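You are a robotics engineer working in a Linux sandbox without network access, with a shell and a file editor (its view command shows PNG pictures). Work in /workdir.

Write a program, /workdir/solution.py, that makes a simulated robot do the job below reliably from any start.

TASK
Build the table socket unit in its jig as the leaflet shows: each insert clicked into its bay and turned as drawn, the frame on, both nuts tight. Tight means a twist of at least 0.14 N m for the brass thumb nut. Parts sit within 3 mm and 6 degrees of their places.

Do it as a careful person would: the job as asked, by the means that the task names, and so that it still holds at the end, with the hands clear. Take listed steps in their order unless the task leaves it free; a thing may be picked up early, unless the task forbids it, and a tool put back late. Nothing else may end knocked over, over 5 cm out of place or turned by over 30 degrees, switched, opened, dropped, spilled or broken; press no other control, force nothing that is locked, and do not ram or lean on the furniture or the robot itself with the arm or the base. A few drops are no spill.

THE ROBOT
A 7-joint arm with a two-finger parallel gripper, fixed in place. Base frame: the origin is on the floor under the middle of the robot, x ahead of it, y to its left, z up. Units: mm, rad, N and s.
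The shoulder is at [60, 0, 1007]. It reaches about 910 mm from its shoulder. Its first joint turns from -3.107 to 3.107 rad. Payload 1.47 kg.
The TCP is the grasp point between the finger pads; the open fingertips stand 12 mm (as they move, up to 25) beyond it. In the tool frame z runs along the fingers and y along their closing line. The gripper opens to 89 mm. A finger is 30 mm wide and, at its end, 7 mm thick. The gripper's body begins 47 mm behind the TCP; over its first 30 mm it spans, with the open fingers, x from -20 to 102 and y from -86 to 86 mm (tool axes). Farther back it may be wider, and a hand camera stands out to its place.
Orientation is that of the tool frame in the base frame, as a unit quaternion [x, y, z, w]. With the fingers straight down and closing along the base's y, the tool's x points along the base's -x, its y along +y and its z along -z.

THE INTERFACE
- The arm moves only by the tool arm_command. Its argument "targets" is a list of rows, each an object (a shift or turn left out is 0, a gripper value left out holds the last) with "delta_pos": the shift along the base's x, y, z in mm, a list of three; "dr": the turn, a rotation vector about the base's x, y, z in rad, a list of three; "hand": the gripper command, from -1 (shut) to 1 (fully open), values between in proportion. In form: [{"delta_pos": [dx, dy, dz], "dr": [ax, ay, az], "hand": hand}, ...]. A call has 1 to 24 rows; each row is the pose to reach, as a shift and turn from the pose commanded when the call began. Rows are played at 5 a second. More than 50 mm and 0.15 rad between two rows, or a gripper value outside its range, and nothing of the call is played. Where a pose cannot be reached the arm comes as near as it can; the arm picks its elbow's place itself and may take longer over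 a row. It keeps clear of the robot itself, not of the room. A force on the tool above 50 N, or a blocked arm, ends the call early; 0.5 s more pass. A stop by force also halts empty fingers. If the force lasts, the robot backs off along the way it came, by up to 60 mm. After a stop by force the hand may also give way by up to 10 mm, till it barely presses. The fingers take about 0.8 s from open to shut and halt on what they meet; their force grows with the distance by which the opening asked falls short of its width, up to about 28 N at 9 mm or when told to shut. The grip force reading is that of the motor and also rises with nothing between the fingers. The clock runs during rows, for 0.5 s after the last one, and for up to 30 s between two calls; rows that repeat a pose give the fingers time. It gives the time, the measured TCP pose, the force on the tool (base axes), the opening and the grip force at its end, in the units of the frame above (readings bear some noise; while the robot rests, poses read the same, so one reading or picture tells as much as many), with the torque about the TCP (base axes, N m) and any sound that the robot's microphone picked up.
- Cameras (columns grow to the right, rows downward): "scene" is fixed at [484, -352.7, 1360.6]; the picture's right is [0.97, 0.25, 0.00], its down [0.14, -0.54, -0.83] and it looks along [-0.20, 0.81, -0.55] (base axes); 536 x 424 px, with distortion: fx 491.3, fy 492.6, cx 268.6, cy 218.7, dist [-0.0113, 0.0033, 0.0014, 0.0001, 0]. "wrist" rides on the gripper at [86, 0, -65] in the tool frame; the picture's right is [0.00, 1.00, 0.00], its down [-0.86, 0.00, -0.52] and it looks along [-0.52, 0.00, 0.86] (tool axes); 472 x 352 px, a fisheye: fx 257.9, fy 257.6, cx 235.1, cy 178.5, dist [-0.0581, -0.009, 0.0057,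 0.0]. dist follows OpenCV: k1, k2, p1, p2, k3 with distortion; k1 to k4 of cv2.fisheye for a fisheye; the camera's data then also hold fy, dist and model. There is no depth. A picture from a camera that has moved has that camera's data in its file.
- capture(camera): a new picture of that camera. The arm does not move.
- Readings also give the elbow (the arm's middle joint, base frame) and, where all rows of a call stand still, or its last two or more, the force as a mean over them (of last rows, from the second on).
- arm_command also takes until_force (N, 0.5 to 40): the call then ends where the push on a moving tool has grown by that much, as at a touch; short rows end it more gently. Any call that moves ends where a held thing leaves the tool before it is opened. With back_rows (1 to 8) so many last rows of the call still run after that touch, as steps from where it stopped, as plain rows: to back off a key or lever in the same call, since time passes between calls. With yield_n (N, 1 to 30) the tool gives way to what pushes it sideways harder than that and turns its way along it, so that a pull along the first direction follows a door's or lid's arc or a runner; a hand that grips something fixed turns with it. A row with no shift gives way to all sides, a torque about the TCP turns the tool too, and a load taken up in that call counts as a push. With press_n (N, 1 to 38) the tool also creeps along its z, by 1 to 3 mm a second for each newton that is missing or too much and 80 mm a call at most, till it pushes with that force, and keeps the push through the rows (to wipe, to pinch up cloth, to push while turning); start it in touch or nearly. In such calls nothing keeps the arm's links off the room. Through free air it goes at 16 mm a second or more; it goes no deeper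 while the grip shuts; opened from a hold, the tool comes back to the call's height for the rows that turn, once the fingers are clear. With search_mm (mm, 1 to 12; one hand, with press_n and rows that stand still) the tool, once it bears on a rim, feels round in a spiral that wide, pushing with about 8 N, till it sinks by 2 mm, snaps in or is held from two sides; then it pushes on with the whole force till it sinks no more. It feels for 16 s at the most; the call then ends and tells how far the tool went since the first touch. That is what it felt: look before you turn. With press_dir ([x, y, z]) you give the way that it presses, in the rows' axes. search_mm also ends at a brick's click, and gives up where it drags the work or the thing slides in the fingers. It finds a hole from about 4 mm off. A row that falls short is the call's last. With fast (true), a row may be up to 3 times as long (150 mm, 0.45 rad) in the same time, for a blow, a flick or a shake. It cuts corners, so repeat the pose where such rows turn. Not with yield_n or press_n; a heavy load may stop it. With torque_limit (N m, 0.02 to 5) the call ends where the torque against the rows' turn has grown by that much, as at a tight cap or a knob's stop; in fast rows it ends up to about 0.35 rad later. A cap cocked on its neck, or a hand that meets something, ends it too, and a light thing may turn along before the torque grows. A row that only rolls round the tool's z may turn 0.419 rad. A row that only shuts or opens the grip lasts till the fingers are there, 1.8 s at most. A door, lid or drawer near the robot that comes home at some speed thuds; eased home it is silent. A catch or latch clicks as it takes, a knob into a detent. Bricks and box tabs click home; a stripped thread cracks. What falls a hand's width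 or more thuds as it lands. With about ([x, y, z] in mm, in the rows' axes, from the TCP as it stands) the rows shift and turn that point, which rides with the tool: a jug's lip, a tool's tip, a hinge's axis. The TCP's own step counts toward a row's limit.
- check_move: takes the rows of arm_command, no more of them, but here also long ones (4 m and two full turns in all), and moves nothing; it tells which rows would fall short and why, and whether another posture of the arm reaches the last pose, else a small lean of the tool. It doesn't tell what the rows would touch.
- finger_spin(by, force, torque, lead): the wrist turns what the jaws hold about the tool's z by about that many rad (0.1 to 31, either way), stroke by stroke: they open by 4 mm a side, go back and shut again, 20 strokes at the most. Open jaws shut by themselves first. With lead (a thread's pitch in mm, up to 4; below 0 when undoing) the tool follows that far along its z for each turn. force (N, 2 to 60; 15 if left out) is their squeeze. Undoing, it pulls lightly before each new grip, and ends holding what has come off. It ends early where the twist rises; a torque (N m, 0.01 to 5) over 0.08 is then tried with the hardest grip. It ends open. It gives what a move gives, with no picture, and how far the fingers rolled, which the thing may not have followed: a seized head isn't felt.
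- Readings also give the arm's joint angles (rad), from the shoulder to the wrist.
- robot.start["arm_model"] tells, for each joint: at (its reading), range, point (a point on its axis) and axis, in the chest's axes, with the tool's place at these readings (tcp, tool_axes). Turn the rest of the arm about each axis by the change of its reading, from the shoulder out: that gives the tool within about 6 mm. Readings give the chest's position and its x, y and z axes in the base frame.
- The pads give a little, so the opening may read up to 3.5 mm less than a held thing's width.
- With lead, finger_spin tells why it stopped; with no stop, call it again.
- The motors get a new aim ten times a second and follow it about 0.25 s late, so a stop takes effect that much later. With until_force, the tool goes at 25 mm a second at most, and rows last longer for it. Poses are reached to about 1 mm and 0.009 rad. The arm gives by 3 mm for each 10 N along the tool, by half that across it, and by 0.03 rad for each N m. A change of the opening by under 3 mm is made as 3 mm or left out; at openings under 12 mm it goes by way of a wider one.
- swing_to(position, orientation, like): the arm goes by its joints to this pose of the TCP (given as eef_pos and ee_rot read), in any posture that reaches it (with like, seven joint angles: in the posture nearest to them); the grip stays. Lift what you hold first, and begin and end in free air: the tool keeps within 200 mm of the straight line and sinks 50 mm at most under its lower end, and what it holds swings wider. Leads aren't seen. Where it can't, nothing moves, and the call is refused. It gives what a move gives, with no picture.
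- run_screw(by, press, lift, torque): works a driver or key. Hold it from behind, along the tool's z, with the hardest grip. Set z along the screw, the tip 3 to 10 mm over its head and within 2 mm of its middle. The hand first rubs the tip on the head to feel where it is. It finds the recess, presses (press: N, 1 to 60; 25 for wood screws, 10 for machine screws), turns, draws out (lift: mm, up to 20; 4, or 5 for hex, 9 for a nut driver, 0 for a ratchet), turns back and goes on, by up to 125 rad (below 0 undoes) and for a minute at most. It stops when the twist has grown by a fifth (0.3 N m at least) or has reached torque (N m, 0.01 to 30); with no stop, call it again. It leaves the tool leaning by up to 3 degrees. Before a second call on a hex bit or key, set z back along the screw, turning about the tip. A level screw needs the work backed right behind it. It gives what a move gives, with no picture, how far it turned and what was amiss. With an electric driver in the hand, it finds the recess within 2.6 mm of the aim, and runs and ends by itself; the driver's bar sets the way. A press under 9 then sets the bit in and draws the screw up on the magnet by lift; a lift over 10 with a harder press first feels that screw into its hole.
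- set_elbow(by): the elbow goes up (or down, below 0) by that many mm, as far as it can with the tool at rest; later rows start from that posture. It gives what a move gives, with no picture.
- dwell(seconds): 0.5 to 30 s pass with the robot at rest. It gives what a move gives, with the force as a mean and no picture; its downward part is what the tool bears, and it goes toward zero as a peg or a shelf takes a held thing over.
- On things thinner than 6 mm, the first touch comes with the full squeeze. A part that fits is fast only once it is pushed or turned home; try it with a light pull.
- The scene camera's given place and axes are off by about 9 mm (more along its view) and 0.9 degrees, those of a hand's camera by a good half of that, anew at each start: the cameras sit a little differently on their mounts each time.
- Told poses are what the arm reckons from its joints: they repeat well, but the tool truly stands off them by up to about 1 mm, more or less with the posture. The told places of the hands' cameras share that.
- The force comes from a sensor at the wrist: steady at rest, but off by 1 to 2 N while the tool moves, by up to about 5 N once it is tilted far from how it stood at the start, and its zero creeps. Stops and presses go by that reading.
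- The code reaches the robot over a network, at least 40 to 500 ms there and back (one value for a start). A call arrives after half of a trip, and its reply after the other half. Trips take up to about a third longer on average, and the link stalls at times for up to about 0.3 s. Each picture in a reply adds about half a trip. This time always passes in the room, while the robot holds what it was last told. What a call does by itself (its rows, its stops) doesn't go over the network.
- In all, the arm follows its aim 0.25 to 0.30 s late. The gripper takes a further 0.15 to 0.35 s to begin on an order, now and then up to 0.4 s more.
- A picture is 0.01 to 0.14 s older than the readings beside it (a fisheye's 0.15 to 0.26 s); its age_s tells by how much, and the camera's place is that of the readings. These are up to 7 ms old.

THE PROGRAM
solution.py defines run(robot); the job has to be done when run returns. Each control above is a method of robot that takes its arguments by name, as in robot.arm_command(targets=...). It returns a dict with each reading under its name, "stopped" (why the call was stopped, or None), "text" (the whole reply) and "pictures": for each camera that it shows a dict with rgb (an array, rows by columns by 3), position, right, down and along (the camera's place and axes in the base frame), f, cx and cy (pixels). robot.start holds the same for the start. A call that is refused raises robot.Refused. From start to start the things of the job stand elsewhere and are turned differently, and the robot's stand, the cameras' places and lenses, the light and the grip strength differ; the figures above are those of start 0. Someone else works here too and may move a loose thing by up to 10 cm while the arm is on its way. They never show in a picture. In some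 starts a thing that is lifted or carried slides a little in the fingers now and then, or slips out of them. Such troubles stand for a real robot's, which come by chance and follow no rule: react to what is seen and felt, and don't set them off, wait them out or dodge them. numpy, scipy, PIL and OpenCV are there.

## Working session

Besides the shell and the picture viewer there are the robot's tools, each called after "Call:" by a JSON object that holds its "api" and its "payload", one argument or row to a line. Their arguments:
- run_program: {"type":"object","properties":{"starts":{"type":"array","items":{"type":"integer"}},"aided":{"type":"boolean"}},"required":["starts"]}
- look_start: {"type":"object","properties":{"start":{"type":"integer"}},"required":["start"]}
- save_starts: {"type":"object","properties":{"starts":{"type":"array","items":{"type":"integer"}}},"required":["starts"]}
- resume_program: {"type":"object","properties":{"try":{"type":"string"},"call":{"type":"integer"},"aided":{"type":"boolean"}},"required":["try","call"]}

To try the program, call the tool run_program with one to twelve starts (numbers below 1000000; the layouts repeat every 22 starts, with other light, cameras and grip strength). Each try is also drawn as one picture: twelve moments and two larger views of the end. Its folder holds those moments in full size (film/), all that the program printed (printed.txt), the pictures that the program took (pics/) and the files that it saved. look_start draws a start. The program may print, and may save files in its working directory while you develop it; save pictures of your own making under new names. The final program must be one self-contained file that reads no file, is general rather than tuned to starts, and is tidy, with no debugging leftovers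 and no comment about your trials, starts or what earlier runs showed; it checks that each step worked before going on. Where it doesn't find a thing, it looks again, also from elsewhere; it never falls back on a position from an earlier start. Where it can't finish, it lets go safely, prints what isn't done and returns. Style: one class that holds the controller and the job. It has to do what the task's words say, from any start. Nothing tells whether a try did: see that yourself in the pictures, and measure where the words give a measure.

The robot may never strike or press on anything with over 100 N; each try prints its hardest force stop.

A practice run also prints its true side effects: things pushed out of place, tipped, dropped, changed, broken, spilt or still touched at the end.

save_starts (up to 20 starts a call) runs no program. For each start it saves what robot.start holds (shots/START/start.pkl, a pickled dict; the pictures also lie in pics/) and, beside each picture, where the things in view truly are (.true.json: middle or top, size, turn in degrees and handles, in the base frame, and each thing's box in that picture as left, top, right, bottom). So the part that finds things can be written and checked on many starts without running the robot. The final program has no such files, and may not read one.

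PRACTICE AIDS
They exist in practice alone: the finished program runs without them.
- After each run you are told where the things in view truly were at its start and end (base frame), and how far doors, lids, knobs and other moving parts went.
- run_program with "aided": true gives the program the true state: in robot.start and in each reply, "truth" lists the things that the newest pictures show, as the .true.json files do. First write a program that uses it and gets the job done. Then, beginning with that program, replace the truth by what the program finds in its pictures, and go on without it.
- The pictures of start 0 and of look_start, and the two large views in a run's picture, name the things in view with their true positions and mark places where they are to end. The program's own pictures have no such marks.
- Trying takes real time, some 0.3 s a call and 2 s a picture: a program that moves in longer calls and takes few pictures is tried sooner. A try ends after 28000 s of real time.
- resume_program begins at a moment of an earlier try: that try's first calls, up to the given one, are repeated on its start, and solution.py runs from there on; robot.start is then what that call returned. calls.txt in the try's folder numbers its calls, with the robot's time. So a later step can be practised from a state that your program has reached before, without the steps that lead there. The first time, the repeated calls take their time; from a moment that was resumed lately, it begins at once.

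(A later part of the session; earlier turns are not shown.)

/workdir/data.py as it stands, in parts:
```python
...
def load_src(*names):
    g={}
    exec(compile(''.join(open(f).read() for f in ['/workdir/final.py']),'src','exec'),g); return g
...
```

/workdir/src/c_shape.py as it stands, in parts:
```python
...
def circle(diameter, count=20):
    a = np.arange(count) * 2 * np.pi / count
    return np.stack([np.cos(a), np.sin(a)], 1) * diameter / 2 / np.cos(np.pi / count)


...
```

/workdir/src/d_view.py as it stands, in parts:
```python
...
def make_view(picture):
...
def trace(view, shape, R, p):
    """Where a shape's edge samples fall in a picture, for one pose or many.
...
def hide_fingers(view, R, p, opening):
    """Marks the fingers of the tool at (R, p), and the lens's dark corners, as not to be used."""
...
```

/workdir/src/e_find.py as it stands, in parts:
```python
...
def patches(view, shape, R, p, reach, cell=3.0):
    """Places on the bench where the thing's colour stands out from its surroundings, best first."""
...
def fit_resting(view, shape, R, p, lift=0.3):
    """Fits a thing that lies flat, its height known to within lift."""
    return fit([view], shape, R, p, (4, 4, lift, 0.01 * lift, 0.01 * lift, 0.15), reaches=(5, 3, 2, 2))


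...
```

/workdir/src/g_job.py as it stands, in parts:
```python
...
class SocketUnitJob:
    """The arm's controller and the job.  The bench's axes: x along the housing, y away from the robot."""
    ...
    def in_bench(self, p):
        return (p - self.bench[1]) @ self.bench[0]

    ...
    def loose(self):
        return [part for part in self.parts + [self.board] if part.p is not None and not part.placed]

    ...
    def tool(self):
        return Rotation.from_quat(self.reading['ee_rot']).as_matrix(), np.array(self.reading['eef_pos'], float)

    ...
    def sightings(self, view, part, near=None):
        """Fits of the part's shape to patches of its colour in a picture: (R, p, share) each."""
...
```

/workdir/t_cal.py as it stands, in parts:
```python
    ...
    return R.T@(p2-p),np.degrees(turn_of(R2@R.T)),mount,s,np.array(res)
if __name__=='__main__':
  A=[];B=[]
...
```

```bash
            grasp = grasp or self.best_grasp(part, shifting_grasps(part.shape, part.R, part.p))
            if not grasp:
                self.make_room(part)
            elif self.pick(part, grasp):
                if grasp.purpose == 'fit':
                    return
                self.set_down(grasp.later_tilt)
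        raise RuntimeError(f'the {part.name} cannot be picked up')

    def make_room(self, part):
        """Moves the nearest part that can be moved out of the fingers' way."""
        box = self.box_of(part)
        others = [(gap_between(*box, *self.box_of(other)), k, other) for k, other in enumerate(self.loose())
                  if other is not part and other is not self.board]
        for gap, _, other in sorted(others):
            if gap < 60:
                self.locate(other)
                grasp = self.best_grasp(other, shifting_grasps(other.shape, other.R, other.p))
                if grasp:
                    if self.pick(other, grasp):
                        self.set_down(grasp.later_tilt)
                    return
        raise RuntimeError(f'there is no room to take hold of the {part.name}')

    # -------------------------------------------------------------- building

    def install(self, part, fasten):
        for _ in range(6):
            self.fetch(part)
            if fasten(part):
                part.done = True
                print(f'{part.name}: fitted')
                return
            if self.held:
                self.set_down(stance_of(self.held.load.R.T, np.zeros(3))[4])
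        raise RuntimeError(f'the {part.name} does not go in')

    def home_of(self, part, bottom):
        """The part's pose in the unit, its underside at this height, turned as suits the hand."""
        p = self.on_bench(self.sense * part.x, 0, bottom + part.shape.size[2] / 2)
        if part.shape.size[0] == 22 and part.shape is not NUT:
            return self.bench[0] @ spin(Z, np.pi * (self.sense < 0)), p
        turns = np.radians(np.arange(0, 360, 30 if part.shape is NUT else 180))
        poses = self.bench[0] @ spin(Z, turns)
        stances = np.array([self.carrying(R, p, 0) for R in poses])
        joints = postures(self.arm, stances)[0]
        return poses[np.abs(joints[:, 6]).argmin()], p

    def check_hold(self):
        """Sees how the part sits in the fingers now; False if it has slid too far to be fitted."""
        view, load, (R, p) = self.look(), self.held.load, self.tool()
        pad = np.array([0, 0, finger_reach(self.held.width) - 5])
        slides = np.array(list(product(range(-10, 11, 2), range(-4, 9, 2), np.radians(range(-20, 21, 4)))))
        turn = spin(Y, slides[:, 2])
        Rs, ps = R @ turn @ load.R, p + (pad + turn @ (load.p - pad) + slides[:, :2] @ np.array([X, Z])) @ R.T
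        score = agreement(view, load.shape, Rs, ps, 1.5) - np.linalg.norm(slides * [1, 1, 25], axis=1) / 150
        k = score.argmax()
        Rn, pn, share = fit([view], load.shape, Rs[k], ps[k], (2, 0.3, 2, 0.005, 0.05, 0.005), R, (3, 2, 2))
        pitch, slide = turn_of(R.T @ Rn @ load.R.T)[1], ((pn - p) @ R - load.p) * [1, 0, 1]
        self.last_hold = (share, pitch, slide)
        if share > 0.5 and (np.linalg.norm(slide) > 1.5 or abs(pitch) > 0.03):
            load.R, load.p = spin(Y, pitch) @ load.R, load.p + slide
        lean = abs(stance_of(load.R.T, np.zeros(3))[4])
        depth = finger_reach(self.held.width) - load.p[2] + load.shape.size[2] / 2
        return share > 0.3 and lean < 0.1 and 3 < depth < 12

    def bring_over(self, part, bottom):
        """Carries the part over its place and checks the hold; gives the stance for that underside height."""
        home = self.home_of(part, bottom)
        stance = self.carrying(*home, 0)
        if self.travel(raised(stance, self.bench[1][2] + CRUISE - stance[2])) and self.check_hold():
            return self.carrying(*home, 0)
        return None

    def lower_into(self, stance, free):
        """Lowers the part to a stance, exactly lined up from `free` above it; gives the height left."""
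        for height in (free + 8, free + 2):
            if not self.feel_down(raised(stance, height), 4.0):
                return self.stance()[2] - stance[2]
        self.settle(raised(stance, free + 1.5), 0.45)
        self.feel_down(stance, 5.0, 1.5)
        return self.stance()[2] - stance[2]

    def feel_in(self, stance, free):
        """Lowers the part; where it bears on a rim, tries again round about.  True once it is down."""
        for x, y in ((0, 0), (0, 0), (1.5, 0), (-1.5, 0), (0, 1.5), (0, -1.5), (2, 2), (-2, -2), (2, -2), (-2, 2)):
            left = self.lower_into(stance + [*(self.bench[0] @ [x, y, 0]), 0, 0], free)
            if not self.still_holding():
                return False
            if left < 1.5:
                return True
            self.rise(free + 10 - left)
            if not self.check_hold():
                break
        self.rise(25)
        return False

    def mark_placed(self, part, bottom):
        part.R, part.p = self.bench[0], self.on_bench(self.sense * part.x, 0, bottom + part.shape.size[2] / 2)
        part.placed = True

    def seat_insert(self, part):
        stance = self.bring_over(part, RIM)
        if stance is None:
            return False
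        tip = finger_reach(self.held.width)
        lowest = (RIM if part.shape.hollow else SEATED_TOP) + 1.5
        depth = min(self.in_bench(stance[:3])[2] - tip - lowest, 17.5)
        if not self.feel_in(raised(stance, -depth), depth + 2):
            return False
        self.let_go(self.held.width + 8)
        self.mark_placed(part, SEATED_TOP - 32)
        self.rise(20)
        self.click_home(part, stance[3])
        self.rise(30)
        self.grip(OPEN)
        return True

    def click_home(self, part, yaw):
        """Pushes on the insert's face with the fingertips till it clicks."""
        self.grip(31 if part.shape.hollow else 0)
        tip = finger_reach(self.reading['grip_width'])
        seated = np.array([*self.on_bench(self.sense * part.x, 0, SEATED_TOP + tip), yaw, 0])
        for force in (30, 36, 38):
            self.settle(raised(seated, 14.0), 1.0)
            self.feel_down(seated, 5.0, 2.0)
            self.reading = self.robot.arm_command(targets=[dict(delta_pos=[0, 0, 0])] * 12, press_n=force, yield_n=3)
            clicked, proud = 'snap' in self.reading['text'], self.stance()[2] - seated[2]
            self.rise(10)
            if clicked and proud < 2 or force == 38 and proud < 0.5:
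                return
        raise RuntimeError(f'the {part.name} does not click home')

    def seat_frame(self, part):
        stance = self.bring_over(part, RIM - 1)
        if stance is None:
            return False
        if not self.feel_in(raised(stance, 0.5), STUD_TOP - RIM + 2):
            return False
        self.let_go(self.held.width + 12)
        self.mark_placed(part, RIM)
        self.rise(45)
        self.grip(OPEN)
        return True

    def screw_nut(self, nut):
        stance = self.bring_over(nut, NUT_START - 0.5)
        if stance is None or not self.feel_in(stance, STUD_TOP - NUT_START + 2):
            return False
        start, self.held = self.stance()[2], None
        self.mark_placed(nut, SEATED_TOP)
        for _ in range(6):
            self.reading = self.robot.finger_spin(by=25, force=15, torque=0.2, lead=0.8)
            if 'rose to the torque' in self.reading['text']:
                break
        else:
            raise RuntimeError(f'the {nut.name} does not get tight')
        self.rise(40)
        self.grip(OPEN)
        return True

    def stand_clear(self):
        try:
            if self.held:
                self.set_down(stance_of(self.held.load.R.T, np.zeros(3))[4])
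        except (RuntimeError, self.robot.Refused):
            self.feel_down(raised(self.stance(), -CRUISE), 3.0)
            self.grip(self.reading['grip_width'] + 14)
        self.rise(max(self.bench[1][2] + 170 - self.stance()[2], 0))


def run(robot):
    SocketUnitJob(robot).run()
E
python - <<'E'
s=open('/workdir/src/d_view.py').read()
s=s.replace('''def covered(view, box, points):
    """Which of the points the camera sees through the box, or before it."""
    R, middle, half = box
    eye = (camera_pose(view)[1] - middle) @ R
''','''def covered(eye, box, points):
    """Which of the points are in line with the box, seen from the eye."""
    R, middle, half = box
    eye = (eye - middle) @ R
''')
open('/workdir/src/d_view.py','w').write(s)
s=open('/workdir/src/g_job.py').read()
s=s.replace("~covered(view, box, spots)","~covered(camera_pose(view)[1], box, spots)")
s=s.replace("        eyes = Record(place=part.p - sight)\n","")
s=s.replace('''            eye = Record(axes=np.eye(3), place=part.p - sight[k], mount=np.zeros(6))
            if usable[k] and not any(covered(eye, box, part.p[None], 1.0)[0] for box in self.fixtures):
                return stances[k]
        return None
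''','''            if usable[k]:
                return stances[k]
        return None
''')
s=s.replace("        usable = (ease > 0.1) & (np.minimum(self.room(stances, OPEN)","""        for box in self.fixtures:
            cost += [2 * covered(eye, box, part.p[None])[0] for eye in part.p - sight]
        usable = (ease > 0.1) & (np.minimum(self.room(stances, OPEN)""")
open('/workdir/src/g_job.py','w').write(s)
E
cat > dbg.py <<'E'
"""development wrapper: logs and saves pictures; appended to the program for practice runs only"""
import functools, pickle, time
np.set_printoptions(suppress=True, linewidth=220, precision=2)
_J = SocketUnitJob
_log = open('log.txt', 'w')
_depth = [0]
def _say(*a): print(' ' * _depth[0] + ' '.join(str(x) for x in a), file=_log, flush=True)
def _fmt(job, a):
    if isinstance(a, Record):
        if hasattr(a, 'name'): return a.name.split()[0]
        if hasattr(a, 'purpose'): return f'{a.purpose}{_fmt(job, a.stance)}o{a.opening}'
        return '.'
    if isinstance(a, np.ndarray) and a.shape == (5,):
        b = job.in_bench(a[:3]); return '(%.1f %.1f %.1f|%.1f %.1f)' % (*b, np.degrees(wrap(a[3] - bearing(job.bench[0][:, 0]))), np.degrees(a[4]))
    if isinstance(a, (float, np.floating)): return '%.2f' % a
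    if isinstance(a, (list, tuple, np.ndarray)) or callable(a): return '.'
    return str(a)
def _part(job, part):
    if part.p is None: return part.name.split()[0] + ' None'
    R = job.bench[0].T @ part.R
    return '%s %s z%s y%s s%.2f' % (part.name.split()[0], job.in_bench(part.p).round(1), R[:, 2].round(2), R[:, 1].round(2), part.share)
def _wrap(name):
    f = getattr(_J, name)
    @functools.wraps(f)
    def g(self, *a, **k):
        _depth[0] += 1
        try: r = f(self, *a, **k)
        finally: _depth[0] -= 1
        extra = ''
        if name in ('locate', 'search'): extra = _part(self, a[0]) + f' read={a[0].read}'
        if name == 'find_near': extra = _part(self, a[1])
        if name == 'identify': extra = '\n' + '\n'.join('      ' + _part(self, p) for p in a[1])
        if name == 'check_hold': extra = 'share %.2f pitch %.1f slide %s' % (self.last_hold[0], np.degrees(self.last_hold[1]), self.last_hold[2]) + f' load {self.held.load.p}'
        if name in ('measure_housing', 'find_jig', 'find_leaflet'): extra = f'{self.bench[1]} {np.degrees(bearing(self.bench[0][:, 0])):.2f} mount {self.mount[:3]} {np.degrees(self.mount[3:])} sense {self.sense} fixtures {len(self.fixtures)}'
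        if name == 'find_leaflet' and self.fixtures: extra += f' {self.in_bench(self.fixtures[1][1])}'
        if name in ('travel', 'feel_down', 'lower_into', 'pick', 'click_home', 'set_down', 'screw_nut'):
            l = self.reading; extra = f"at{_fmt(self, self.stance())} F{l['force']} w{l['grip_width']}" + (f" q{np.array(l['joint angles'])}" if name == 'travel' else '')
        _say(f"[{self.robot.n} t{self.reading['clock']:.0f}]", name, *[_fmt(self, x) for x in a], '->', _fmt(self, r), extra)
        return r
    setattr(_J, name, g)
for _n in ('find_jig find_leaflet measure_housing identify search locate find_near pick set_down travel feel_down lower_into check_hold click_home '
           'screw_nut seat_frame seat_insert straighten_arm make_room let_go free_stance').split() + list(globals().get('EXTRA', ())):
    if hasattr(_J, _n): _wrap(_n)
_look = _J.look
def _look2(self):
    v = _look(self)
    s = {k: x for k, x in self.__dict__.items() if k not in ('robot',)}
    s['reading'] = {k: x for k, x in self.reading.items() if k != 'pictures'}
    s['parts_'] = [(p.name, p.R, p.p, p.share, p.placed) for p in self.parts + [self.board]]
    s['held_'] = self.held and (self.held.part.name, self.held.load.R, self.held.load.p, self.held.width)
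    for k in ('parts', 'inserts', 'frame', 'nuts', 'board', 'held', 'arm'): s.pop(k, None)
    pic = dict(self.robot.last['pictures']['wrist']); pic['rgb'] = cv2.imencode('.png', pic['rgb'])[1]
    pickle.dump(dict(pic=pic, truth=self.robot.last.get('truth'), state=s), open('v%04d.pkl' % self.robot.n, 'wb'))
    _say(f'[{self.robot.n}] look')
    return v
_J.look = _look2
class _Spy:
    def __init__(s, r): s.r, s.n, s.start, s.Refused = r, 0, r.start, r.Refused
    def __getattr__(s, name):
        def f(**k):
            s.last = getattr(s.r, name)(**k); s.n += 1
            t = [x for x in s.last['text'].split('\n') if x.split(':')[0] not in ('clock', 'eef_pos', 'ee_rot', 'force', 'mean force', 'moment', 'grip_width', 'finger_force', 'joint angles', 'elbow', 'chest position', 'chest axes', "joints allow a turn about the tool's z of")]
            if name != 'capture' and (t or 'press_n' in k): _say(f'   <{s.n} {name}>', s.last['eef_pos'], s.last['force'], s.last['grip_width'], [x[:170] for x in t])
            return s.last
        return f
def run(robot):
    t = time.process_time(); job = _J(_Spy(robot)); job.run()
    print('clock', job.reading['clock'], 'calls', job.robot.n, 'cpu', round(time.process_time() - t))
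E
cat > build.sh <<'E'
#!/bin/bash
cd /workdir
cat src/a_head.py src/b_geom.py src/c_shape.py src/c2_hand.py src/d_view.py src/e_find.py src/f_grasp.py src/g_job.py > final.py
if [ "$1" = final ]; then cp final.py solution.py; else cat final.py dbg.py > solution.py; fi
python -m py_compile solution.py && wc -l final.py
E
chmod +x build.sh; ./build.sh; sed -i "s/for f in sorted(glob.glob('\/workdir\/src\/\*.py')) if not names or f.split('\/')\[-1\]\[0\] in names/for f in ['\/workdir\/final.py']/" data.py; head -5 data.py
```

```text
1286 final.py
import glob,pickle,numpy as np
np.set_printoptions(suppress=True,linewidth=200,precision=2)
def load_src(*names):
    g={}
    exec(compile(''.join(open(f).read() for f in ['/workdir/final.py']),'src','exec'),g); return g
```

Call:
{"api": "run_program", "payload": {
  "starts": [6],
  "aided": true
}}

```text
start 6: the program ran to its end; ended at 500 s after 234 calls; force stops 0; side effects: none; picture: runs/013_start6/film.png
truly, at the start (base frame, mm): face frame middle [407.0, 314.0, 746.0], turned -23.0 degrees; white mains insert middle [226.0, 636.0, 756.0], turned -4.0 degrees; black charging insert middle [563.0, 179.0, 751.0], turned -63.0 degrees; blue network insert middle [330.0, 690.0, 751.0], turned 80.0 degrees; yellow video insert middle [534.0, 525.0, 751.0], turned -50.0 degrees; green audio insert middle [150.0, 550.0, 751.0], turned 96.0 degrees; red mains insert middle [687.0, 380.0, 756.0], turned 57.0 degrees; brass thumb nut middle [590.0, 446.0, 747.0], turned 79.0 degrees; brass thumb nut middle [527.0, 347.0, 747.0], turned -72.0 degrees; socket housing middle [435.0, 491.0, 773.0], turned -45.0 degrees
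truly, at the end (base frame, mm): face frame middle [407.0, 314.0, 746.0], turned -23.0 degrees; white mains insert middle [383.0, 542.0, 775.0], turned -45.0 degrees; black charging insert middle [549.0, 180.0, 751.0], turned -138.0 degrees; blue network insert middle [426.0, 500.0, 775.0], turned -45.0 degrees; yellow video insert middle [534.0, 525.0, 751.0], turned -50.0 degrees; green audio insert middle [150.0, 550.0, 751.0], turned 96.0 degrees; red mains insert middle [486.0, 440.0, 775.0], turned 135.0 degrees; brass thumb nut middle [590.0, 446.0, 747.0], turned 79.0 degrees; brass thumb nut middle [527.0, 347.0, 747.0], turned -72.0 degrees; tumbler middle [99.0, 1032.0, 826.0], turned 135.0 degrees
red mains insert: fitted
white mains insert: fitted
blue network insert: fitted
Stopping: the black charging insert is not to be seen clearly
Not done: black charging insert, green audio insert, yellow video insert, face frame, left thumb nut, right thumb nut
clock 499.4 calls 234 cpu 47
```

```bash
cd /workdir && cut -c1-230 runs/013_start6/log.txt | grep -v "\] look" | sed -n 1,175p
```

```text
 [3 t8] travel (-0.0 -130.0 280.0|90.0 31.0) -> True at(-0.4 -129.9 279.7|90.2 30.9) F[-0.6, -0.4, 0.1] w88.8 q[ 0.62 -0.33  0.31  2.42  0.05  0.5   0.11]
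[4 t8] find_jig -> None [439.43 496.2  742.47] -44.96 mount [0. 0. 0.] [0. 0. 0.] sense 1 fixtures 0
[5 t11] travel (-220.0 -130.0 280.0|90.0 31.0) -> True at(-220.0 -129.8 280.4|89.8 31.3) F[-0.5, -0.5, 0.0] w88.8 q[ 0.58  0.06  0.87  2.   -0.56  0.73  1.  ]
[7 t14] travel (40.0 -130.0 280.0|90.0 31.0) -> True at(40.5 -131.0 279.7|90.0 30.9) F[-0.8, -0.3, 0.0] w88.8 q[ 0.59 -0.31  0.28  2.4   0.07  0.5   0.05]
[9 t17] travel (300.0 -130.0 280.0|90.0 31.0) -> True at(300.1 -129.2 279.6|89.9 30.9) F[-1.1, -0.5, 0.2] w88.8 q[ 0.53 -0.12 -0.22  2.19  0.38  0.61 -0.74]
[10 t17] find_leaflet . -> None [438.25 498.23 742.09] -44.99 mount [0.2  0.02 0.55] [ 0.09 -0.26 -0.23] sense 1 fixtures 3 [ 43.38 291.01  47.69]
 [11 t23] travel (45.0 0.0 135.0|0.0 0.0) -> True at(45.0 0.1 135.8|-0.0 -0.1) F[0.0, -0.2, -0.3] w88.8 q[ 0.81  0.59  0.05  1.48 -0.03  1.07  1.65]
 [13 t27] travel (0.0 -25.0 135.0|90.0 0.0) -> True at(0.1 -24.9 134.7|90.2 0.2) F[-0.1, 0.1, -0.1] w88.8 q[ 0.66  0.55  0.34  1.59 -0.21  1.04  0.27]
 [15 t31] travel (-45.0 0.0 135.0|-180.0 0.0) -> True at(-45.5 0.2 135.3|-179.9 -0.3) F[-0.1, -0.1, 0.1] w88.8 q[ 0.58  0.73  0.6   1.38 -0.43  1.16 -1.13]
 [18 t41] travel (0.0 10.0 135.0|-50.0 0.0) -> True at(0.6 9.8 135.1|-50.1 0.2) F[-0.3, 0.0, -0.3] w88.8 q[ 1.02  0.65 -0.13  1.39  0.09  1.11  2.53]
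 [21 t51] travel (0.0 10.0 135.0|-130.0 0.0) -> True at(-0.1 9.8 134.6|-130.0 -0.1) F[0.0, 0.0, 0.1] w88.8 q[ 0.43  0.77  0.72  1.37 -0.52  1.19 -2.03]
 [25 t63] travel (0.0 0.0 71.7|0.0 0.0) -> True at(0.6 0.1 71.3|0.0 -0.1) F[-0.1, -0.3, 0.2] w50.0 q[ 0.91  0.67  0.01  1.55 -0.    0.92  1.7 ]
     <26 arm_command> [435.3, 490.6, 802.0] [-0.3, -0.3, 0.6] 50.0 ["stopped in row 10: the force on the tool changed by as much as was asked; the commanded pose now lies on the row's line, as far along as the tool got"]
 [26 t65] feel_down (0.0 0.0 51.7|0.0 0.0) 3.00 1.50 -> False at(0.2 -0.1 61.0|0.0 -0.1) F[-0.3, -0.3, 0.6] w50.0
[28 t69] measure_housing . -> None [435.25 490.82 740.31] -44.85 mount [1.04 3.62 2.07] [-0.47  0.09 -0.23] sense 1 fixtures 10
[28 t69] identify . . -> None 
      red [257.2  97.9  16. ] z[-0. -0.  1.] y[ 0.2  -0.98 -0.  ] s0.96
      white [-249.9  -45.5   16. ] z[ 0. -0.  1.] y[-0.76 -0.65  0.  ] s0.93
      blue [-214.    66.4   11. ] z[-0.58  0.81  0.  ] y[-0.81 -0.58 -0.  ] s0.93
      black [ 312.4 -131.2   11. ] z[-0.95  0.32 -0.  ] y[-0.32 -0.95 -0.  ] s0.99
      green [-241.7 -158.9   11. ] z[-0.75  0.66  0.  ] y[-0.66 -0.75 -0.  ] s0.93
      yellow [46.3 94.  11. ] z[-1.   0.1 -0. ] y[-0.1 -1.  -0. ] s0.94
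      face [ 106.  -145.2    5.9] z[-0. -0.  1.] y[-0.38  0.93  0.  ] s0.93
      left [167.2 -36.7   7. ] z[-0. -0.  1.] y[ 0.54 -0.84 -0.  ] s0.97
      right [142.4  77.4   7. ] z[-0.  0.  1.] y[-1.   -0.06 -0.  ] s0.93
      nut [246.   30.9   3.9] z[0. 0. 1.] y[-0.  1. -0.] s0.94
 [29 t87] travel (244.4 90.6 108.6|29.9 15.0) -> True at(244.0 90.8 108.5|29.9 15.1) F[0.1, 0.1, 0.3] w88.8 q[ 0.64  0.9  -0.04  1.1  -0.2   0.98  0.98]
 [30 t87] find_near . red 0.68 -> True red [256.9  98.9  15.8] z[-0. -0.  1.] y[ 0.2  -0.98  0.  ] s0.82
[30 t87] locate red -> None red [256.9  98.9  15.8] z[-0. -0.  1.] y[0.98 0.2  0.  ] s0.82 read=True
 [31 t92] travel (257.9 94.1 72.0|101.6 12.0) -> True at(258.2 93.4 72.5|101.5 12.0) F[-0.1, -0.1, 0.3] w88.8 q[ 0.33  0.98  0.32  1.11 -0.21  0.9  -0.39]
 [34 t96] feel_down (257.9 93.1 43.5|101.9 12.0) -> True at(258.1 94.0 43.3|101.5 12.0) F[-0.6, -0.5, 0.4] w60.8
 [35 t98] feel_down (257.9 93.1 37.5|101.9 12.0) -> True at(257.2 92.7 37.5|102.1 12.0) F[0.1, -0.3, 0.4] w60.8
[36 t100] pick red shift(257.9 94.1 37.8|101.6 12.0)o61.01863645095443 -> True at(257.2 92.7 37.9|102.1 12.0) F[0.1, -0.5, 0.3] w44.8
 [36 t100] free_stance 0.21 . -> (282.3 -64.5 38.4|117.1 12.0) 
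 [37 t104] travel (282.3 -64.5 84.0|117.1 12.0) -> True at(282.8 -64.3 83.9|117.4 11.6) F[-0.1, 0.1, -0.1] w44.8 q[-0.02  0.52  0.46  1.88 -0.1   0.66 -0.82]
 [39 t108] feel_down (282.3 -64.5 43.4|117.1 12.0) 3.00 -> True at(282.1 -64.7 42.9|116.9 12.2) F[-0.5, 0.0, -0.1] w44.8
     <40 arm_command> [590.3, 246.1, 778.5] [-0.4, -0.4, 0.5] 44.8 ["stopped in row 6: the force on the tool changed by as much as was asked; the commanded pose now lies on the row's line, as far along as the tool got"]
 [40 t110] feel_down (282.3 -64.5 35.9|117.1 12.0) 2.50 1.50 -> False at(282.5 -64.1 38.2|116.8 12.2) F[-0.4, -0.4, 0.5] w44.8
 [41 t111] let_go 61.02 -> None 
[43 t114] set_down 0.21 -> None at(282.7 -64.1 71.3|116.8 12.2) F[-0.4, -0.4, 0.1] w88.8
 [44 t116] travel (275.4 -51.1 109.1|119.9 0.0) -> True at(275.3 -51.0 109.1|119.9 0.4) F[-0.1, -0.4, 0.4] w88.8 q[ 0.12  0.57  0.4   1.65 -0.26  0.97 -0.7 ]
 [45 t116] find_near . red 0.68 -> True red [280.5 -58.7  15.8] z[ 0. -0.  1.] y[-0.89 -0.45  0.  ] s0.95
[45 t116] locate red -> None red [280.5 -58.7  15.8] z[ 0. -0.  1.] y[-0.89 -0.45  0.  ] s0.95 read=True
 [46 t120] travel (280.5 -58.7 75.3|116.6 0.0) -> True at(280.2 -58.8 75.4|116.8 -0.3) F[-0.1, -0.4, 0.4] w88.8 q[ 0.13  0.61  0.37  1.7  -0.27  0.9  -0.64]
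 [49 t124] feel_down (280.9 -59.0 50.9|116.9 0.0) -> True at(281.0 -58.5 51.1|116.8 -0.3) F[-0.3, 0.0, -0.1] w60.8
 [50 t125] feel_down (280.9 -59.0 44.9|116.9 0.0) -> True at(280.8 -59.0 44.9|116.7 0.1) F[-0.3, -0.1, 0.0] w60.8
[51 t127] pick red fit(280.5 -58.7 45.3|116.6 0.0)o61.00080470511831 -> True at(280.8 -59.0 45.0|116.8 0.2) F[-0.1, -0.3, 0.6] w44.8
 [52 t132] travel (72.8 0.0 128.0|-180.0 -0.0) -> True at(72.5 -0.3 128.1|-179.8 -0.2) F[-0.4, 0.2, 0.3] w44.8 q[ 0.33  0.66  0.62  1.53 -0.42  1.08 -1.31]
 [53 t132] check_hold -> True share 0.76 pitch -0.5 slide [-0.78 -0.    0.77] load [-0.16  0.   29.53]
  [54 t135] feel_down (72.8 0.0 94.5|-180.0 -0.0) 4.00 -> True at(73.2 0.4 94.3|-179.8 0.1) F[-0.3, -0.2, 0.1] w44.8
  [55 t136] feel_down (72.8 0.0 88.5|-180.0 -0.0) 4.00 -> True at(72.7 -0.5 88.3|179.7 -0.1) F[-0.4, 0.2, 0.0] w44.8
  [59 t143] feel_down (72.8 0.0 67.0|-180.0 -0.0) 5.00 1.50 -> True at(72.9 -0.4 68.1|-179.7 0.1) F[-0.2, 1.8, 0.0] w44.8
 [59 t143] lower_into (72.8 0.0 67.0|-180.0 -0.0) 19.50 -> 1.06 at(72.9 -0.4 68.1|-179.7 0.1) F[-0.2, 1.8, 0.0] w44.8
 [60 t144] let_go 53.00 -> None 
  [64 t150] feel_down (73.0 0.0 75.9|-180.0 0.0) 5.00 2.00 -> True at(73.4 0.5 77.0|179.8 -0.1) F[0.1, -0.5, 2.7] w30.4
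     <65 arm_command> [488.5, 440.0, 815.2] [0.5, 0.9, 26.0] 34.0 ['heard: snap']
     <66 arm_command> [486.0, 437.7, 816.1] [-0.5, -0.5, 0.5] 30.0 ['stopped in row 2: the held thing left the tool; the commanded pose is now the measured one']
 [67 t157] click_home red 2.36 -> None at(73.4 1.9 85.2|-179.9 -0.1) F[-0.3, -0.3, -0.1] w30.0
[69 t160] seat_insert red -> True 
 [70 t164] travel (-259.7 -45.5 109.3|179.9 0.0) -> True at(-259.7 -44.9 109.0|179.9 -0.1) F[-0.5, 0.2, 0.1] w88.8 q[ 0.95  0.88  0.61  1.22 -0.49  1.19 -0.79]
 [71 t164] find_near . white 0.68 -> True white [-250.5  -45.6   15.9] z[ 0. -0.  1.] y[-0.76 -0.65  0.  ] s0.90
[71 t164] locate white -> None white [-250.5  -45.6   15.9] z[ 0. -0.  1.] y[ 0.65 -0.76 -0.  ] s0.90 read=True
 [72 t168] travel (-250.5 -45.6 75.4|-139.2 0.0) -> True at(-250.3 -45.7 75.4|-139.2 0.1) F[-0.4, -0.2, 0.0] w88.8 q[ 0.87  0.93  0.7   1.28 -0.6   1.14 -1.46]
 [75 t172] feel_down (-250.1 -45.6 51.1|-139.3 0.0) -> True at(-250.2 -45.7 50.9|-139.2 0.1) F[-0.3, -0.5, 0.0] w60.8
 [76 t174] feel_down (-250.1 -45.6 45.1|-139.3 0.0) -> True at(-250.0 -45.7 44.9|-139.2 0.1) F[-0.6, -0.4, 0.6] w60.8
[77 t176] pick white fit(-250.5 -45.6 45.4|-139.2 0.0)o61.03519519950631 -> True at(-249.9 -45.7 45.3|-139.4 -0.2) F[-0.2, -0.2, 0.4] w44.8
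 [78 t180] travel (-72.8 -0.0 128.0|-180.0 -0.1) -> True at(-73.1 -0.1 128.0|-179.8 -0.1) F[-0.8, -0.2, -0.4] w44.8 q[ 0.59  0.74  0.63  1.41 -0.45  1.14 -1.07]
 [79 t180] check_hold -> True share 0.58 pitch 0.4 slide [ 0.31 -0.   -0.27] load [ 0.24  0.   29.74]
  [80 t183] feel_down (-72.8 -0.0 94.7|-180.0 -0.1) 4.00 -> True at(-72.4 0.1 94.6|179.7 -0.1) F[-0.4, -0.4, -0.2] w44.8
  [81 t184] feel_down (-72.8 -0.0 88.7|-180.0 -0.1) 4.00 -> True at(-73.3 0.3 88.4|-179.8 0.1) F[-0.5, -0.1, -0.2] w44.8
  [85 t191] feel_down (-72.8 -0.0 67.2|-180.0 -0.1) 5.00 1.50 -> True at(-72.6 0.4 66.4|-179.8 -0.1) F[0.0, -0.3, 0.0] w44.8
 [85 t191] lower_into (-72.8 -0.0 67.2|-180.0 -0.1) 19.50 -> -0.86 at(-72.6 0.4 66.4|-179.8 -0.1) F[0.0, -0.3, 0.0] w44.8
 [86 t193] let_go 53.04 -> None 
  [92 t201] feel_down (-73.0 0.0 75.9|-180.0 0.0) 5.00 2.00 -> True at(-73.1 0.1 76.9|-179.8 0.0) F[-0.3, 0.9, 1.5] w30.4
     <93 arm_command> [384.2, 543.3, 816.2] [-0.8, -2.5, 29.4] 27.6 ['heard: snap']
 [96 t208] click_home white 2.36 -> None at(-72.4 0.5 84.0|-179.9 -0.1) F[-0.8, 0.0, -0.2] w30.0
[98 t211] seat_insert white -> True 
 [99 t215] travel (-130.0 -18.1 83.8|134.9 45.0) -> True at(-129.8 -18.0 83.4|134.6 45.0) F[-1.0, -0.2, 0.3] w88.8 q[ 0.29  0.74  0.83  2.14  0.03 -0.17 -0.8 ]
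 [100 t215] find_near . blue 0.68 -> True blue [-215.    66.3   11. ] z[-0.57  0.82 -0.  ] y[-0.82 -0.57 -0.  ] s0.95
[100 t215] locate blue -> None blue [-215.    66.3   11. ] z[-0.57  0.82 -0.  ] y[-0.82 -0.57 -0.  ] s0.95 read=True
 [101 t220] travel (-212.2 62.3 72.0|124.8 12.0) -> True at(-212.1 62.3 72.1|125.1 11.9) F[-0.7, -0.3, 0.5] w88.8 q[ 1.08  0.98  0.18  1.08 -0.13  0.89 -0.16]
 [104 t224] feel_down (-212.1 62.0 34.8|124.5 12.0) -> True at(-212.6 62.3 34.3|124.6 12.2) F[-0.4, -0.2, 0.4] w60.8
 [105 t226] feel_down (-212.1 62.0 28.8|124.5 12.0) -> True at(-211.7 61.7 29.3|124.6 12.0) F[-0.7, -0.1, 0.4] w60.8
[106 t227] pick blue shift(-212.2 62.3 28.8|124.8 12.0)o61.00122761648402 -> True at(-211.7 61.7 29.4|124.6 12.0) F[-0.8, -0.2, 0.3] w44.8
 [106 t227] free_stance 0.21 . -> (-135.9 -123.4 29.4|139.6 12.0) 
 [107 t233] travel (-135.9 -123.4 84.0|139.6 12.0) -> True at(-136.0 -123.6 83.5|139.1 11.9) F[-0.9, -0.4, -0.2] w44.8 q[ 0.84  0.33  0.34  2.15 -0.03  0.49 -0.46]
 [109 t236] feel_down (-135.9 -123.4 34.4|139.6 12.0) 3.00 -> True at(-136.4 -123.2 34.8|139.6 11.9) F[-0.7, 0.1, -0.1] w44.8
     <110 arm_command> [252.0, 498.9, 770.0] [-0.9, -0.2, 0.7] 44.8 ["stopped in row 6: the force on the tool changed by as much as was asked; the commanded pose now lies on the row's line, as far along as the tool got"]
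 [110 t238] feel_down (-135.9 -123.4 26.9|139.6 12.0) 2.50 1.50 -> False at(-135.6 -123.5 29.7|140.1 12.4) F[-0.9, -0.2, 0.7] w44.8
 [111 t240] let_go 61.00 -> None 
[113 t243] set_down 0.21 -> None at(-135.7 -123.3 72.1|140.1 12.4) F[-0.6, -0.1, -0.1] w88.8
 [114 t246] travel (-146.7 -113.1 104.4|134.9 0.0) -> True at(-146.6 -113.9 104.6|134.8 -0.4) F[-0.6, -0.1, 0.3] w88.8 q[ 0.96  0.41  0.29  1.88 -0.15  0.87 -0.25]
 [115 t246] find_near . blue 0.68 -> True blue [-139.8 -119.9   11. ] z[-0.76  0.65 -0.  ] y[-0.65 -0.76 -0.  ] s0.95
[115 t246] locate blue -> None blue [-139.8 -119.9   11. ] z[-0.76  0.65 -0.  ] y[0.65 0.76 0.  ] s0.95 read=True
 [116 t250] travel (-150.0 -111.2 72.0|139.8 -35.0) -> True at(-149.9 -110.5 71.8|139.8 -34.7) F[-0.4, -0.2, 0.4] w88.8 q[ 1.2   1.    0.21  0.99 -0.34  1.75 -0.25]
 [119 t254] feel_down (-149.5 -111.8 37.3|140.3 -35.0) -> True at(-149.6 -112.6 37.2|140.4 -35.2) F[-0.4, -0.2, 0.4] w54.8
 [120 t256] feel_down (-149.5 -111.8 31.3|140.3 -35.0) -> True at(-149.7 -111.1 30.8|140.2 -35.2) F[-0.3, -0.2, -0.1] w54.8
[121 t257] pick blue tip(-150.0 -111.2 31.3|139.8 -35.0)o55.001341763365545 -> True at(-149.4 -111.2 31.8|140.3 -34.9) F[-0.5, -0.4, 2.4] w44.8
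 [121 t257] free_stance 0.96 . -> (-124.0 -133.3 29.6|140.3 55.0) 
 [123 t264] travel (-124.0 -133.3 84.0|140.3 55.0) -> True at(-123.9 -132.7 83.2|140.0 54.8) F[-1.6, -0.2, -0.2] w44.8 q[ 0.31  0.36  0.79  2.33  2.2   0.39 -2.82]
 [125 t268] feel_down (-124.0 -133.3 34.6|140.3 55.0) 3.00 -> True at(-123.8 -133.5 34.7|140.2 54.9) F[-1.5, -0.3, -0.2] w44.8
 [126 t270] feel_down (-124.0 -133.3 27.1|140.3 55.0) 2.50 1.50 -> True at(-124.7 -133.6 28.1|140.7 55.2) F[-1.9, 0.2, 0.7] w44.8
 [127 t271] let_go 61.00 -> None 
[129 t274] set_down 0.96 -> None at(-124.2 -133.2 69.4|140.7 55.2) F[-1.0, 0.4, 0.0] w88.8
 [130 t278] travel (-147.8 -113.5 107.8|134.9 0.0) -> True at(-147.5 -113.3 108.1|134.9 -0.0) F[-0.6, 0.3, -0.1] w88.8 q[ 1.05  0.4   0.18  1.88 -0.1   0.87 -0.29]
 [131 t278] find_near . blue 0.68 -> True blue [-140.2 -120.5   15.9] z[-0. -0.  1.] y[-0.63 -0.77 -0.  ] s0.96
[131 t278] locate blue -> None blue [-140.2 -120.5   15.9] z[-0. -0.  1.] y[0.63 0.77 0.  ] s0.96 read=True
 [132 t284] travel (-140.2 -120.5 78.1|50.6 0.0) -> True at(-140.4 -120.5 77.9|50.7 0.0) F[-0.5, -0.2, 0.3] w88.8 q[ 1.2   0.42  0.01  1.94 -0.    0.78  1.11]
 [135 t288] feel_down (-140.2 -120.2 54.2|50.5 0.0) -> True at(-140.4 -120.5 53.9|50.7 0.0) F[-0.8, -0.1, 0.1] w38.0
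 [136 t289] feel_down (-140.2 -120.2 48.2|50.5 0.0) -> True at(-140.1 -120.0 48.7|50.2 -0.0) F[-0.4, -0.6, 0.3] w38.0
[137 t291] pick blue fit(-140.2 -120.5 48.1|50.6 0.0)o38.001944692499166 -> True at(-140.1 -120.0 48.8|50.2 -0.0) F[-0.4, -0.4, 0.5] w22.4
 [138 t295] travel (-12.3 0.2 128.0|90.0 -0.0) -> True at(-12.1 0.5 127.5|89.9 -0.2) F[-0.8, 0.0, -0.2] w22.4 q[ 0.92  0.6   0.03  1.49 -0.02  1.05  0.16]
 [139 t295] check_hold -> True share 0.58 pitch 0.8 slide [-0.07  0.   -0.45] load [-0.17 -0.   32.82]
  [140 t298] feel_down (-12.3 0.2 97.8|90.0 -0.0) 4.00 -> True at(-12.5 -0.6 97.8|90.4 0.2) F[-0.8, -0.2, -0.1] w22.4
  [141 t299] feel_down (-12.3 0.2 91.8|90.0 -0.0) 4.00 -> True at(-12.1 0.3 92.2|89.9 -0.0) F[-0.6, -0.4, -0.3] w22.4
  [145 t305] feel_down (-12.3 0.2 77.7|90.0 -0.0) 5.00 1.50 -> True at(-13.0 0.3 78.4|89.9 -0.2) F[-0.7, 0.3, -0.2] w22.4
 [145 t305] lower_into (-12.3 0.2 77.7|90.0 -0.0) 12.13 -> 0.70 at(-13.0 0.3 78.4|89.9 -0.2) F[-0.7, 0.3, -0.2] w22.4
 [146 t307] let_go 30.00 -> None 
  [151 t314] feel_down (-12.3 0.0 75.4|90.0 0.0) 5.00 2.00 -> True at(-12.7 0.5 76.3|89.9 -0.2) F[-0.9, -0.6, 2.0] w0.0
     <152 arm_command> [427.0, 500.7, 815.4] [-2.6, -1.9, 30.1] 0.0 ['heard: snap']
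 [155 t321] click_home blue 0.79 -> None at(-11.8 -0.8 80.9|90.0 -0.6) F[-0.8, -0.3, 0.4] w0.0
[157 t324] seat_insert blue -> True 
 [158 t328] travel (304.0 -126.4 104.3|149.9 0.0) -> True at(304.2 -127.0 104.7|149.6 0.2) F[-0.7, -0.5, 0.0] w88.8 q[ 0.28  0.36  0.08  1.94 -0.04  0.84 -1.45]
 [159 t328] find_near . black 0.68 -> True black [ 311.1 -131.3   11. ] z[-0.95  0.31 -0.  ] y[-0.31 -0.95 -0.  ] s0.82
[159 t328] locate black -> None black [ 311.1 -131.3   11. ] z[ 0.95 -0.31  0.  ] y[0.31 0.95 0.  ] s0.82 read=True
 [160 t333] travel (311.1 -131.3 72.0|71.9 0.0) -> True at(311.2 -131.2 71.6|71.9 -0.1) F[-0.5, -0.3, 0.3] w88.8 q[ 0.45  0.42 -0.12  1.97  0.07  0.76 -0.18]
 [163 t339] feel_down (310.3 -130.9 35.7|71.6 0.0) -> True at(309.9 -130.5 35.7|71.6 -0.2) F[-0.7, -0.3, 0.1] w47.6
 [164 t340] feel_down (310.3 -130.9 29.7|71.6 0.0) -> True at(311.1 -131.3 29.4|71.5 -0.1) F[-0.7, 0.1, 0.6] w47.6
[165 t342] pick black shift(311.1 -131.3 29.8|71.9 0.0)o48.00711690292915 -> True at(311.1 -131.2 29.6|71.5 -0.1) F[-0.7, 0.1, 0.3] w32.0
 [165 t342] free_stance 0.00 . -> (299.9 -140.0 29.7|-3.5 0.0) 
 [166 t348] travel (299.9 -140.0 84.0|-3.5 0.0) -> True at(299.9 -140.3 83.5|-3.2 -0.1) F[-0.8, -0.4, 0.1] w32.0 q[ 0.64  0.37 -0.3   2.01  0.16  0.78  1.08]
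 [168 t351] feel_down (299.9 -140.0 34.7|-3.5 0.0) 3.00 -> True at(300.1 -139.5 34.9|-3.7 -0.1) F[-0.5, -0.1, -0.4] w32.0
     <169 arm_command> [548.7, 180.7, 769.9] [-0.6, -0.2, 0.2] 32.0 ["stopped in row 6: the force on the tool changed by as much as was asked; the commanded pose now lies on the row's line, as far along as the tool got"]
 [169 t353] feel_down (299.9 -140.0 27.2|-3.5 0.0) 2.50 1.50 -> False at(299.1 -139.8 29.6|-3.7 -0.1) F[-0.6, -0.2, 0.2] w32.0
 [170 t355] let_go 48.01 -> None 
[172 t358] set_down 0.00 -> None at(299.3 -140.0 71.7|-3.7 0.2) F[-0.5, -0.5, -0.1] w88.8
 [173 t363] travel (301.7 -149.3 104.2|-75.1 0.0) -> True at(302.0 -149.9 104.6|-75.0 0.1) F[-0.7, -0.6, 0.0] w88.8 q[ 0.77  0.33 -0.46  2.03  0.19  0.82  2.3 ]
 [174 t363] find_near . black 0.68 -> False black [ 299.2 -139.8   10.9] z[-0.06 -1.    0.  ] y[ 1.   -0.06 -0.  ] s0.82
  [176 t371] travel (-220.0 -130.0 280.0|90.0 31.0) -> True at(-220.1 -128.9 279.5|89.7 31.0) F[-1.0, -1.0, 0.7] w88.8 q[ 1.29  0.02  0.14  2.03 -0.5   0.71  0.97]
  [178 t374] travel (40.0 -130.0 280.0|90.0 31.0) -> True at(40.1 -130.4 279.8|90.2 31.1) F[-1.3, -0.6, 0.4] w88.8 q[ 1.21 -0.33 -0.32  2.42 -0.31  0.52  0.32]
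  [180 t377] travel (300.0 -130.0 280.0|90.0 31.0) -> True at(299.9 -130.1 281.0|90.1 31.1) F[-1.2, -0.3, 0.3] w88.8 q[ 1.38 -0.27 -1.03  2.23  0.02  0.56 -0.5 ]
  [181 t377] identify . . -> None 
      black [-402.6  191.7   11. ] z[-1.    0.02 -0.  ] y[-0.02 -1.    0.  ] s0.66
 [181 t377] search black -> None black [-402.6  191.7   11. ] z[-1.    0.02 -0.  ] y[-0.02 -1.    0.  ] s0.66 read=True
 [182 t384] travel (-299.6 131.9 83.9|149.9 45.0) -> True at(-299.8 132.4 82.9|149.8 44.9) F[-1.2, -0.3, 0.3] w88.8 q[ 1.36  1.28 -0.48  0.74  1.32  0.78 -1.29]
 [183 t384] find_near . black 0.68 -> False black [-402.6  191.7   11. ] z[-1.    0.02 -0.  ] y[-0.02 -1.    0.  ] s0.66
  [184 t390] travel (-220.0 -130.0 280.0|90.0 31.0) -> True at(-220.1 -130.4 280.8|89.9 30.8) F[-1.4, -0.4, 0.1] w88.8 q[ 2.1   0.02 -0.68  2.03 -0.47  0.7   0.95]
  [186 t393] travel (40.0 -130.0 280.0|90.0 31.0) -> True at(40.2 -130.3 279.5|89.9 31.3) F[-1.4, -0.5, -0.2] w88.8 q[ 1.87 -0.52 -0.9   2.38 -0.81  0.68  0.68]
  [188 t396] travel (300.0 -130.0 280.0|90.0 31.0) -> True at(300.1 -129.6 280.0|90.1 31.0) F[-1.0, -0.4, 0.1] w88.8 q[ 1.82 -0.78 -1.31  2.17 -0.82  0.78  0.08]
  [189 t396] identify . . -> None 
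      black [ 191.5 -288.4   22.5] z[ 0.7   0.72 -0.  ] y[-0.  0.  1.] s0.57
 [189 t396] search black -> None black [ 191.5 -288.4   22.5] z[ 0.7   0.72 -0.  ] y[-0.  0.  1.] s0.57 read=True
 [190 t401] travel (196.4 -280.0 115.8|59.9 0.0) -> True at(196.1 -280.4 116.4|59.9 0.2) F[-0.4, 0.0, 0.3] w88.8 q[ 1.64 -0.55 -1.18  2.58 -0.67  0.91  0.7 ]
 [191 t401] find_near . black 0.68 -> False black [ 191.5 -288.4   22.5] z[ 0.7   0.72 -0.  ] y[-0.  0.  1.] s0.57
  [192 t406] travel (-220.0 -130.0 280.0|90.0 31.0) -> True at(-220.0 -130.0 279.5|90.3 30.6) F[-0.9, -0.1, 0.2] w88.8 q[ 2.04  0.02 -0.61  2.03 -0.46  0.7   0.93]
  [194 t409] travel (40.0 -130.0 280.0|90.0 31.0) -> True at(40.4 -129.6 279.9|90.1 31.2) F[-1.2, -0.6, 0.1] w88.8 q[ 1.84 -0.5  -0.88  2.38 -0.78  0.67  0.65]
  [196 t412] travel (300.0 -130.0 280.0|90.0 31.0) -> True at(299.8 -130.1 279.6|89.7 31.0) F[-1.3, 0.0, 0.1] w88.8 q[ 1.8  -0.75 -1.31  2.18 -0.79  0.76  0.07]
  [197 t412] identify . . -> None 
      black [-402.9   49.8   11. ] z[-1.    0.01  0.  ] y[-0.01 -1.   -0.  ] s0.59
 [197 t412] search black -> None black [-402.9   49.8   11. ] z[-1.    0.01  0.  ] y[-0.01 -1.   -0.  ] s0.59 read=True
 [198 t420] travel (-287.9 18.7 83.9|164.9 45.0) -> True at(-287.7 18.6 84.5|165.0 45.0) F[-0.7, 0.0, -0.1] w88.8 q[ 1.27  0.83 -0.09  1.43  1.2   0.7  -1.77]
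 [199 t420] find_near . black 0.68 -> False black [-402.9   49.8   11. ] z[-1.    0.01  0.  ] y[-0.01 -1.   -0.  ] s0.59
  [200 t426] travel (-220.0 -130.0 280.0|90.0 31.0) -> True at(-220.6 -129.6 279.5|89.7 30.9) F[-1.2, -0.6, 0.0] w88.8 q[ 2.9   0.34 -1.57  2.05  0.07  0.64  0.58]
  [202 t430] travel (40.0 -130.0 280.0|90.0 31.0) -> True at(40.7 -130.4 280.4|90.1 31.1) F[-1.6, -0.7, 0.4] w88.8 q[ 2.05 -0.66 -1.02  2.35 -0.98  0.8   0.78]
  [204 t433] travel (300.0 -130.0 280.0|90.0 31.0) -> True at(299.8 -130.0 279.8|90.1 31.1) F[-1.4, -0.4, 0.3] w88.8 q[ 1.89 -0.96 -1.28  2.15 -1.02  0.92  0.2 ]
  [205 t433] identify . . -> None 
      black [ 301.7 -139.9   11. ] z[ 0.06  1.   -0.  ] y[-1.    0.06 -0.  ] s0.99
 [205 t433] search black -> None black [ 301.7 -139.9   11. ] z[ 0.06  1.   -0.  ] y[-1.    0.06 -0.  ] s0.99 read=True
 [206 t437] travel (301.8 -130.1 104.3|89.9 0.0) -> True at(301.2 -130.6 104.3|90.0 -0.2) F[-1.0, -0.3, -0.2] w88.8 q[ 2.43 -0.91 -1.81  1.89 -0.97  1.2   0.19]
 [207 t437] find_near . black 0.68 -> False black [ 301.7 -139.9   11. ] z[ 0.06  1.   -0.  ] y[-1.    0.06 -0.  ] s0.99
  [208 t443] travel (-220.0 -130.0 280.0|90.0 31.0) -> True at(-219.5 -129.4 279.9|89.9 31.0) F[-1.0, -0.3, 0.4] w88.8 q[ 2.86  0.12 -1.47  2.05 -0.3   0.66  0.83]
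  [210 t446] travel (40.0 -130.0 280.0|90.0 31.0) -> True at(39.9 -130.0 280.2|90.0 31.1) F[-1.6, -0.4, 0.6] w88.8 q[ 2.16 -0.77 -1.07  2.33 -1.09  0.91  0.85]
  [212 t449] travel (300.0 -130.0 280.0|90.0 31.0) -> True at(300.0 -130.2 279.7|90.0 31.1) F[-1.3, -0.5, -0.2] w88.8 q[ 1.93 -1.06 -1.26  2.14 -1.11  1.    0.24]
  [213 t449] identify . . -> None 
      black [-403.4  186.4   11. ] z[-1.   -0.04 -0.  ] y[ 0.04 -1.    0.  ] s0.72
```

```bash
cd /workdir && cat > rv.py <<'E'
"""replay helpers"""
from data import *
globals().update(load_src())
START=pickle.load(open('/workdir/shots/0/start.pkl','rb'))
class Fake:
    start=START; Refused=KeyError
def rundir(r): return glob.glob(f'/workdir/runs/{r}')[0]
def load(f):
    s=pickle.load(open(f,'rb')); pic=dict(s['pic']); pic['rgb']=cv2.imdecode(pic['rgb'],1)
    job=SocketUnitJob(Fake); st=s['state']
    for k,v in st.items():
        if not k.endswith('_'): setattr(job,k,v)
    by={p.name:p for p in job.parts+[job.board]}
    for n,R,p,sh,pl in st['parts_']: by[n].R,by[n].p,by[n].share,by[n].placed=R,p,sh,pl
    if st['held_']:
        n,R,p,w=st['held_']; job.held=Record(part=by[n],load=Record(shape=by[n].shape,R=R,p=p),width=w,opening=w+16)
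    v=make_view(pic); v.mount=job.mount; hide_fingers(v,*job.tool(),job.reading['grip_width'])
    job.look=lambda *a,**k:v; v.rgb=pic['rgb']; job.by={k.split()[0]:p for k,p in by.items()}
    return job,v,s['truth']
def at(r,n): return load(f'{rundir(r)}/v{n:04d}.pkl')
def draw(v,items=(),z=1,gain=1.3,crop=None):
    im=np.clip(v.rgb[...,::-1]*gain,0,255).astype(np.uint8); im=cv2.resize(im,None,fx=z,fy=z,interpolation=cv2.INTER_CUBIC)
    for sh,R,p,c in items:
        px,ac,s,ch=trace(v,sh,R,p)
        for a in px[s]: cv2.circle(im,tuple(((a+.5)*z).astype(int)),1,c,-1)
    if crop: im=im[int(crop[1]*z):int(crop[3]*z),int(crop[0]*z):int(crop[2]*z)]
    return im
def sheet(ims,n=3):
    ims=list(ims)
    while len(ims)%n: ims.append(ims[0]*0)
    cv2.imwrite('/workdir/tmp/v.png',np.vstack([np.hstack(ims[i:i+n]) for i in range(0,len(ims),n)]))
if __name__=='__main__':
    import sys
    ims=[]
    for n in sys.argv[2].split(','):
        job,v,tr=at(sys.argv[1],int(n)); it=[(p.shape,p.R,p.p,(255,0,255)) for p in job.loose()]
        if job.held: R,p=job.tool(); it.append((job.held.load.shape,R@job.held.load.R,p+R@job.held.load.p,(0,255,255)))
        ims.append(draw(v,it if len(sys.argv)>3 else ())); cv2.putText(ims[-1],n,(5,20),0,.7,(0,255,255),2)
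    sheet(ims,min(3,len(ims)))
E
python rv.py 013_start6 159,174,207,53,79,139; python - <<'E'
from rv import *
for n in (159,174,207):
    job,v,tr=at('013_start6',n); b=job.by['black']
    P=patches(v,b.shape,job.bench[0],b.p*[1,1,0]+job.bench[1]*Z,200); print(job.in_bench(P).round()[:12].tolist())
    print([(job.in_bench(p).round().tolist(),round(s,2)) for R,p,s in job.sightings(v,b,b.p)], fit_resting(v,b.shape,b.R,b.p)[2])
E
```

```text
[[169.0, -247.0, 15.0], [301.0, -139.0, 15.0], [484.0, -307.0, 15.0], [217.0, -115.0, 15.0], [511.0, -316.0, 15.0], [283.0, -328.0, 15.0], [265.0, -328.0, 15.0], [394.0, -247.0, 15.0], [172.0, -148.0, 15.0], [463.0, -19.0, 15.0], [148.0, -169.0, 15.0], [274.0, -13.0, 15.0]]
[([167.0, -259.0, 23.0], 0.45), ([311.0, -131.0, 11.0], 0.82), ([213.0, -106.0, 11.0], 0.52), ([397.0, -265.0, 11.0], 0.37), ([176.0, -155.0, 11.0], 0.23), ([465.0, -26.0, 16.0], 0.25), ([155.0, -164.0, 11.0], 0.17), ([276.0, -1.0, 11.0], 0.16)] 0.8174755056341743
[[309.0, -142.0, 15.0], [222.0, -130.0, 15.0], [102.0, -130.0, 15.0], [120.0, -121.0, 15.0], [102.0, -187.0, 15.0], [123.0, -181.0, 15.0], [171.0, -160.0, 15.0], [159.0, 59.0, 15.0], [150.0, -262.0, 15.0], [288.0, -10.0, 15.0], [252.0, -271.0, 15.0], [267.0, -262.0, 15.0]]
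[([300.0, -145.0, 11.0], 0.55), ([221.0, -119.0, 22.0], 0.43), ([99.0, -128.0, 11.0], 0.21), ([113.0, -126.0, 16.0], 0.2), ([90.0, -186.0, 23.0], 0.25), ([131.0, -181.0, 16.0], 0.17), ([171.0, -145.0, 23.0], 0.17), ([151.0, 50.0, 11.0], 0.4)] 0.8819902553378671
[[309.0, -130.0, 15.0], [222.0, -106.0, 15.0], [228.0, -247.0, 15.0], [126.0, -160.0, 15.0], [102.0, -169.0, 15.0], [102.0, -115.0, 15.0], [162.0, -148.0, 15.0], [468.0, -43.0, 15.0], [204.0, -304.0, 15.0], [189.0, -340.0, 15.0], [180.0, -31.0, 15.0], [150.0, -37.0, 15.0]]
[([300.0, -140.0, 11.0], 0.65), ([217.0, -95.0, 16.0], 0.61), ([225.0, -259.0, 23.0], 0.53), ([123.0, -168.0, 16.0], 0.29), ([108.0, -174.0, 16.0], 0.33), ([103.0, -112.0, 23.0], 0.39), ([159.0, -150.0, 22.0], 0.28), ([480.0, -42.0, 23.0], 0.24)] 0.7294960881489875
```

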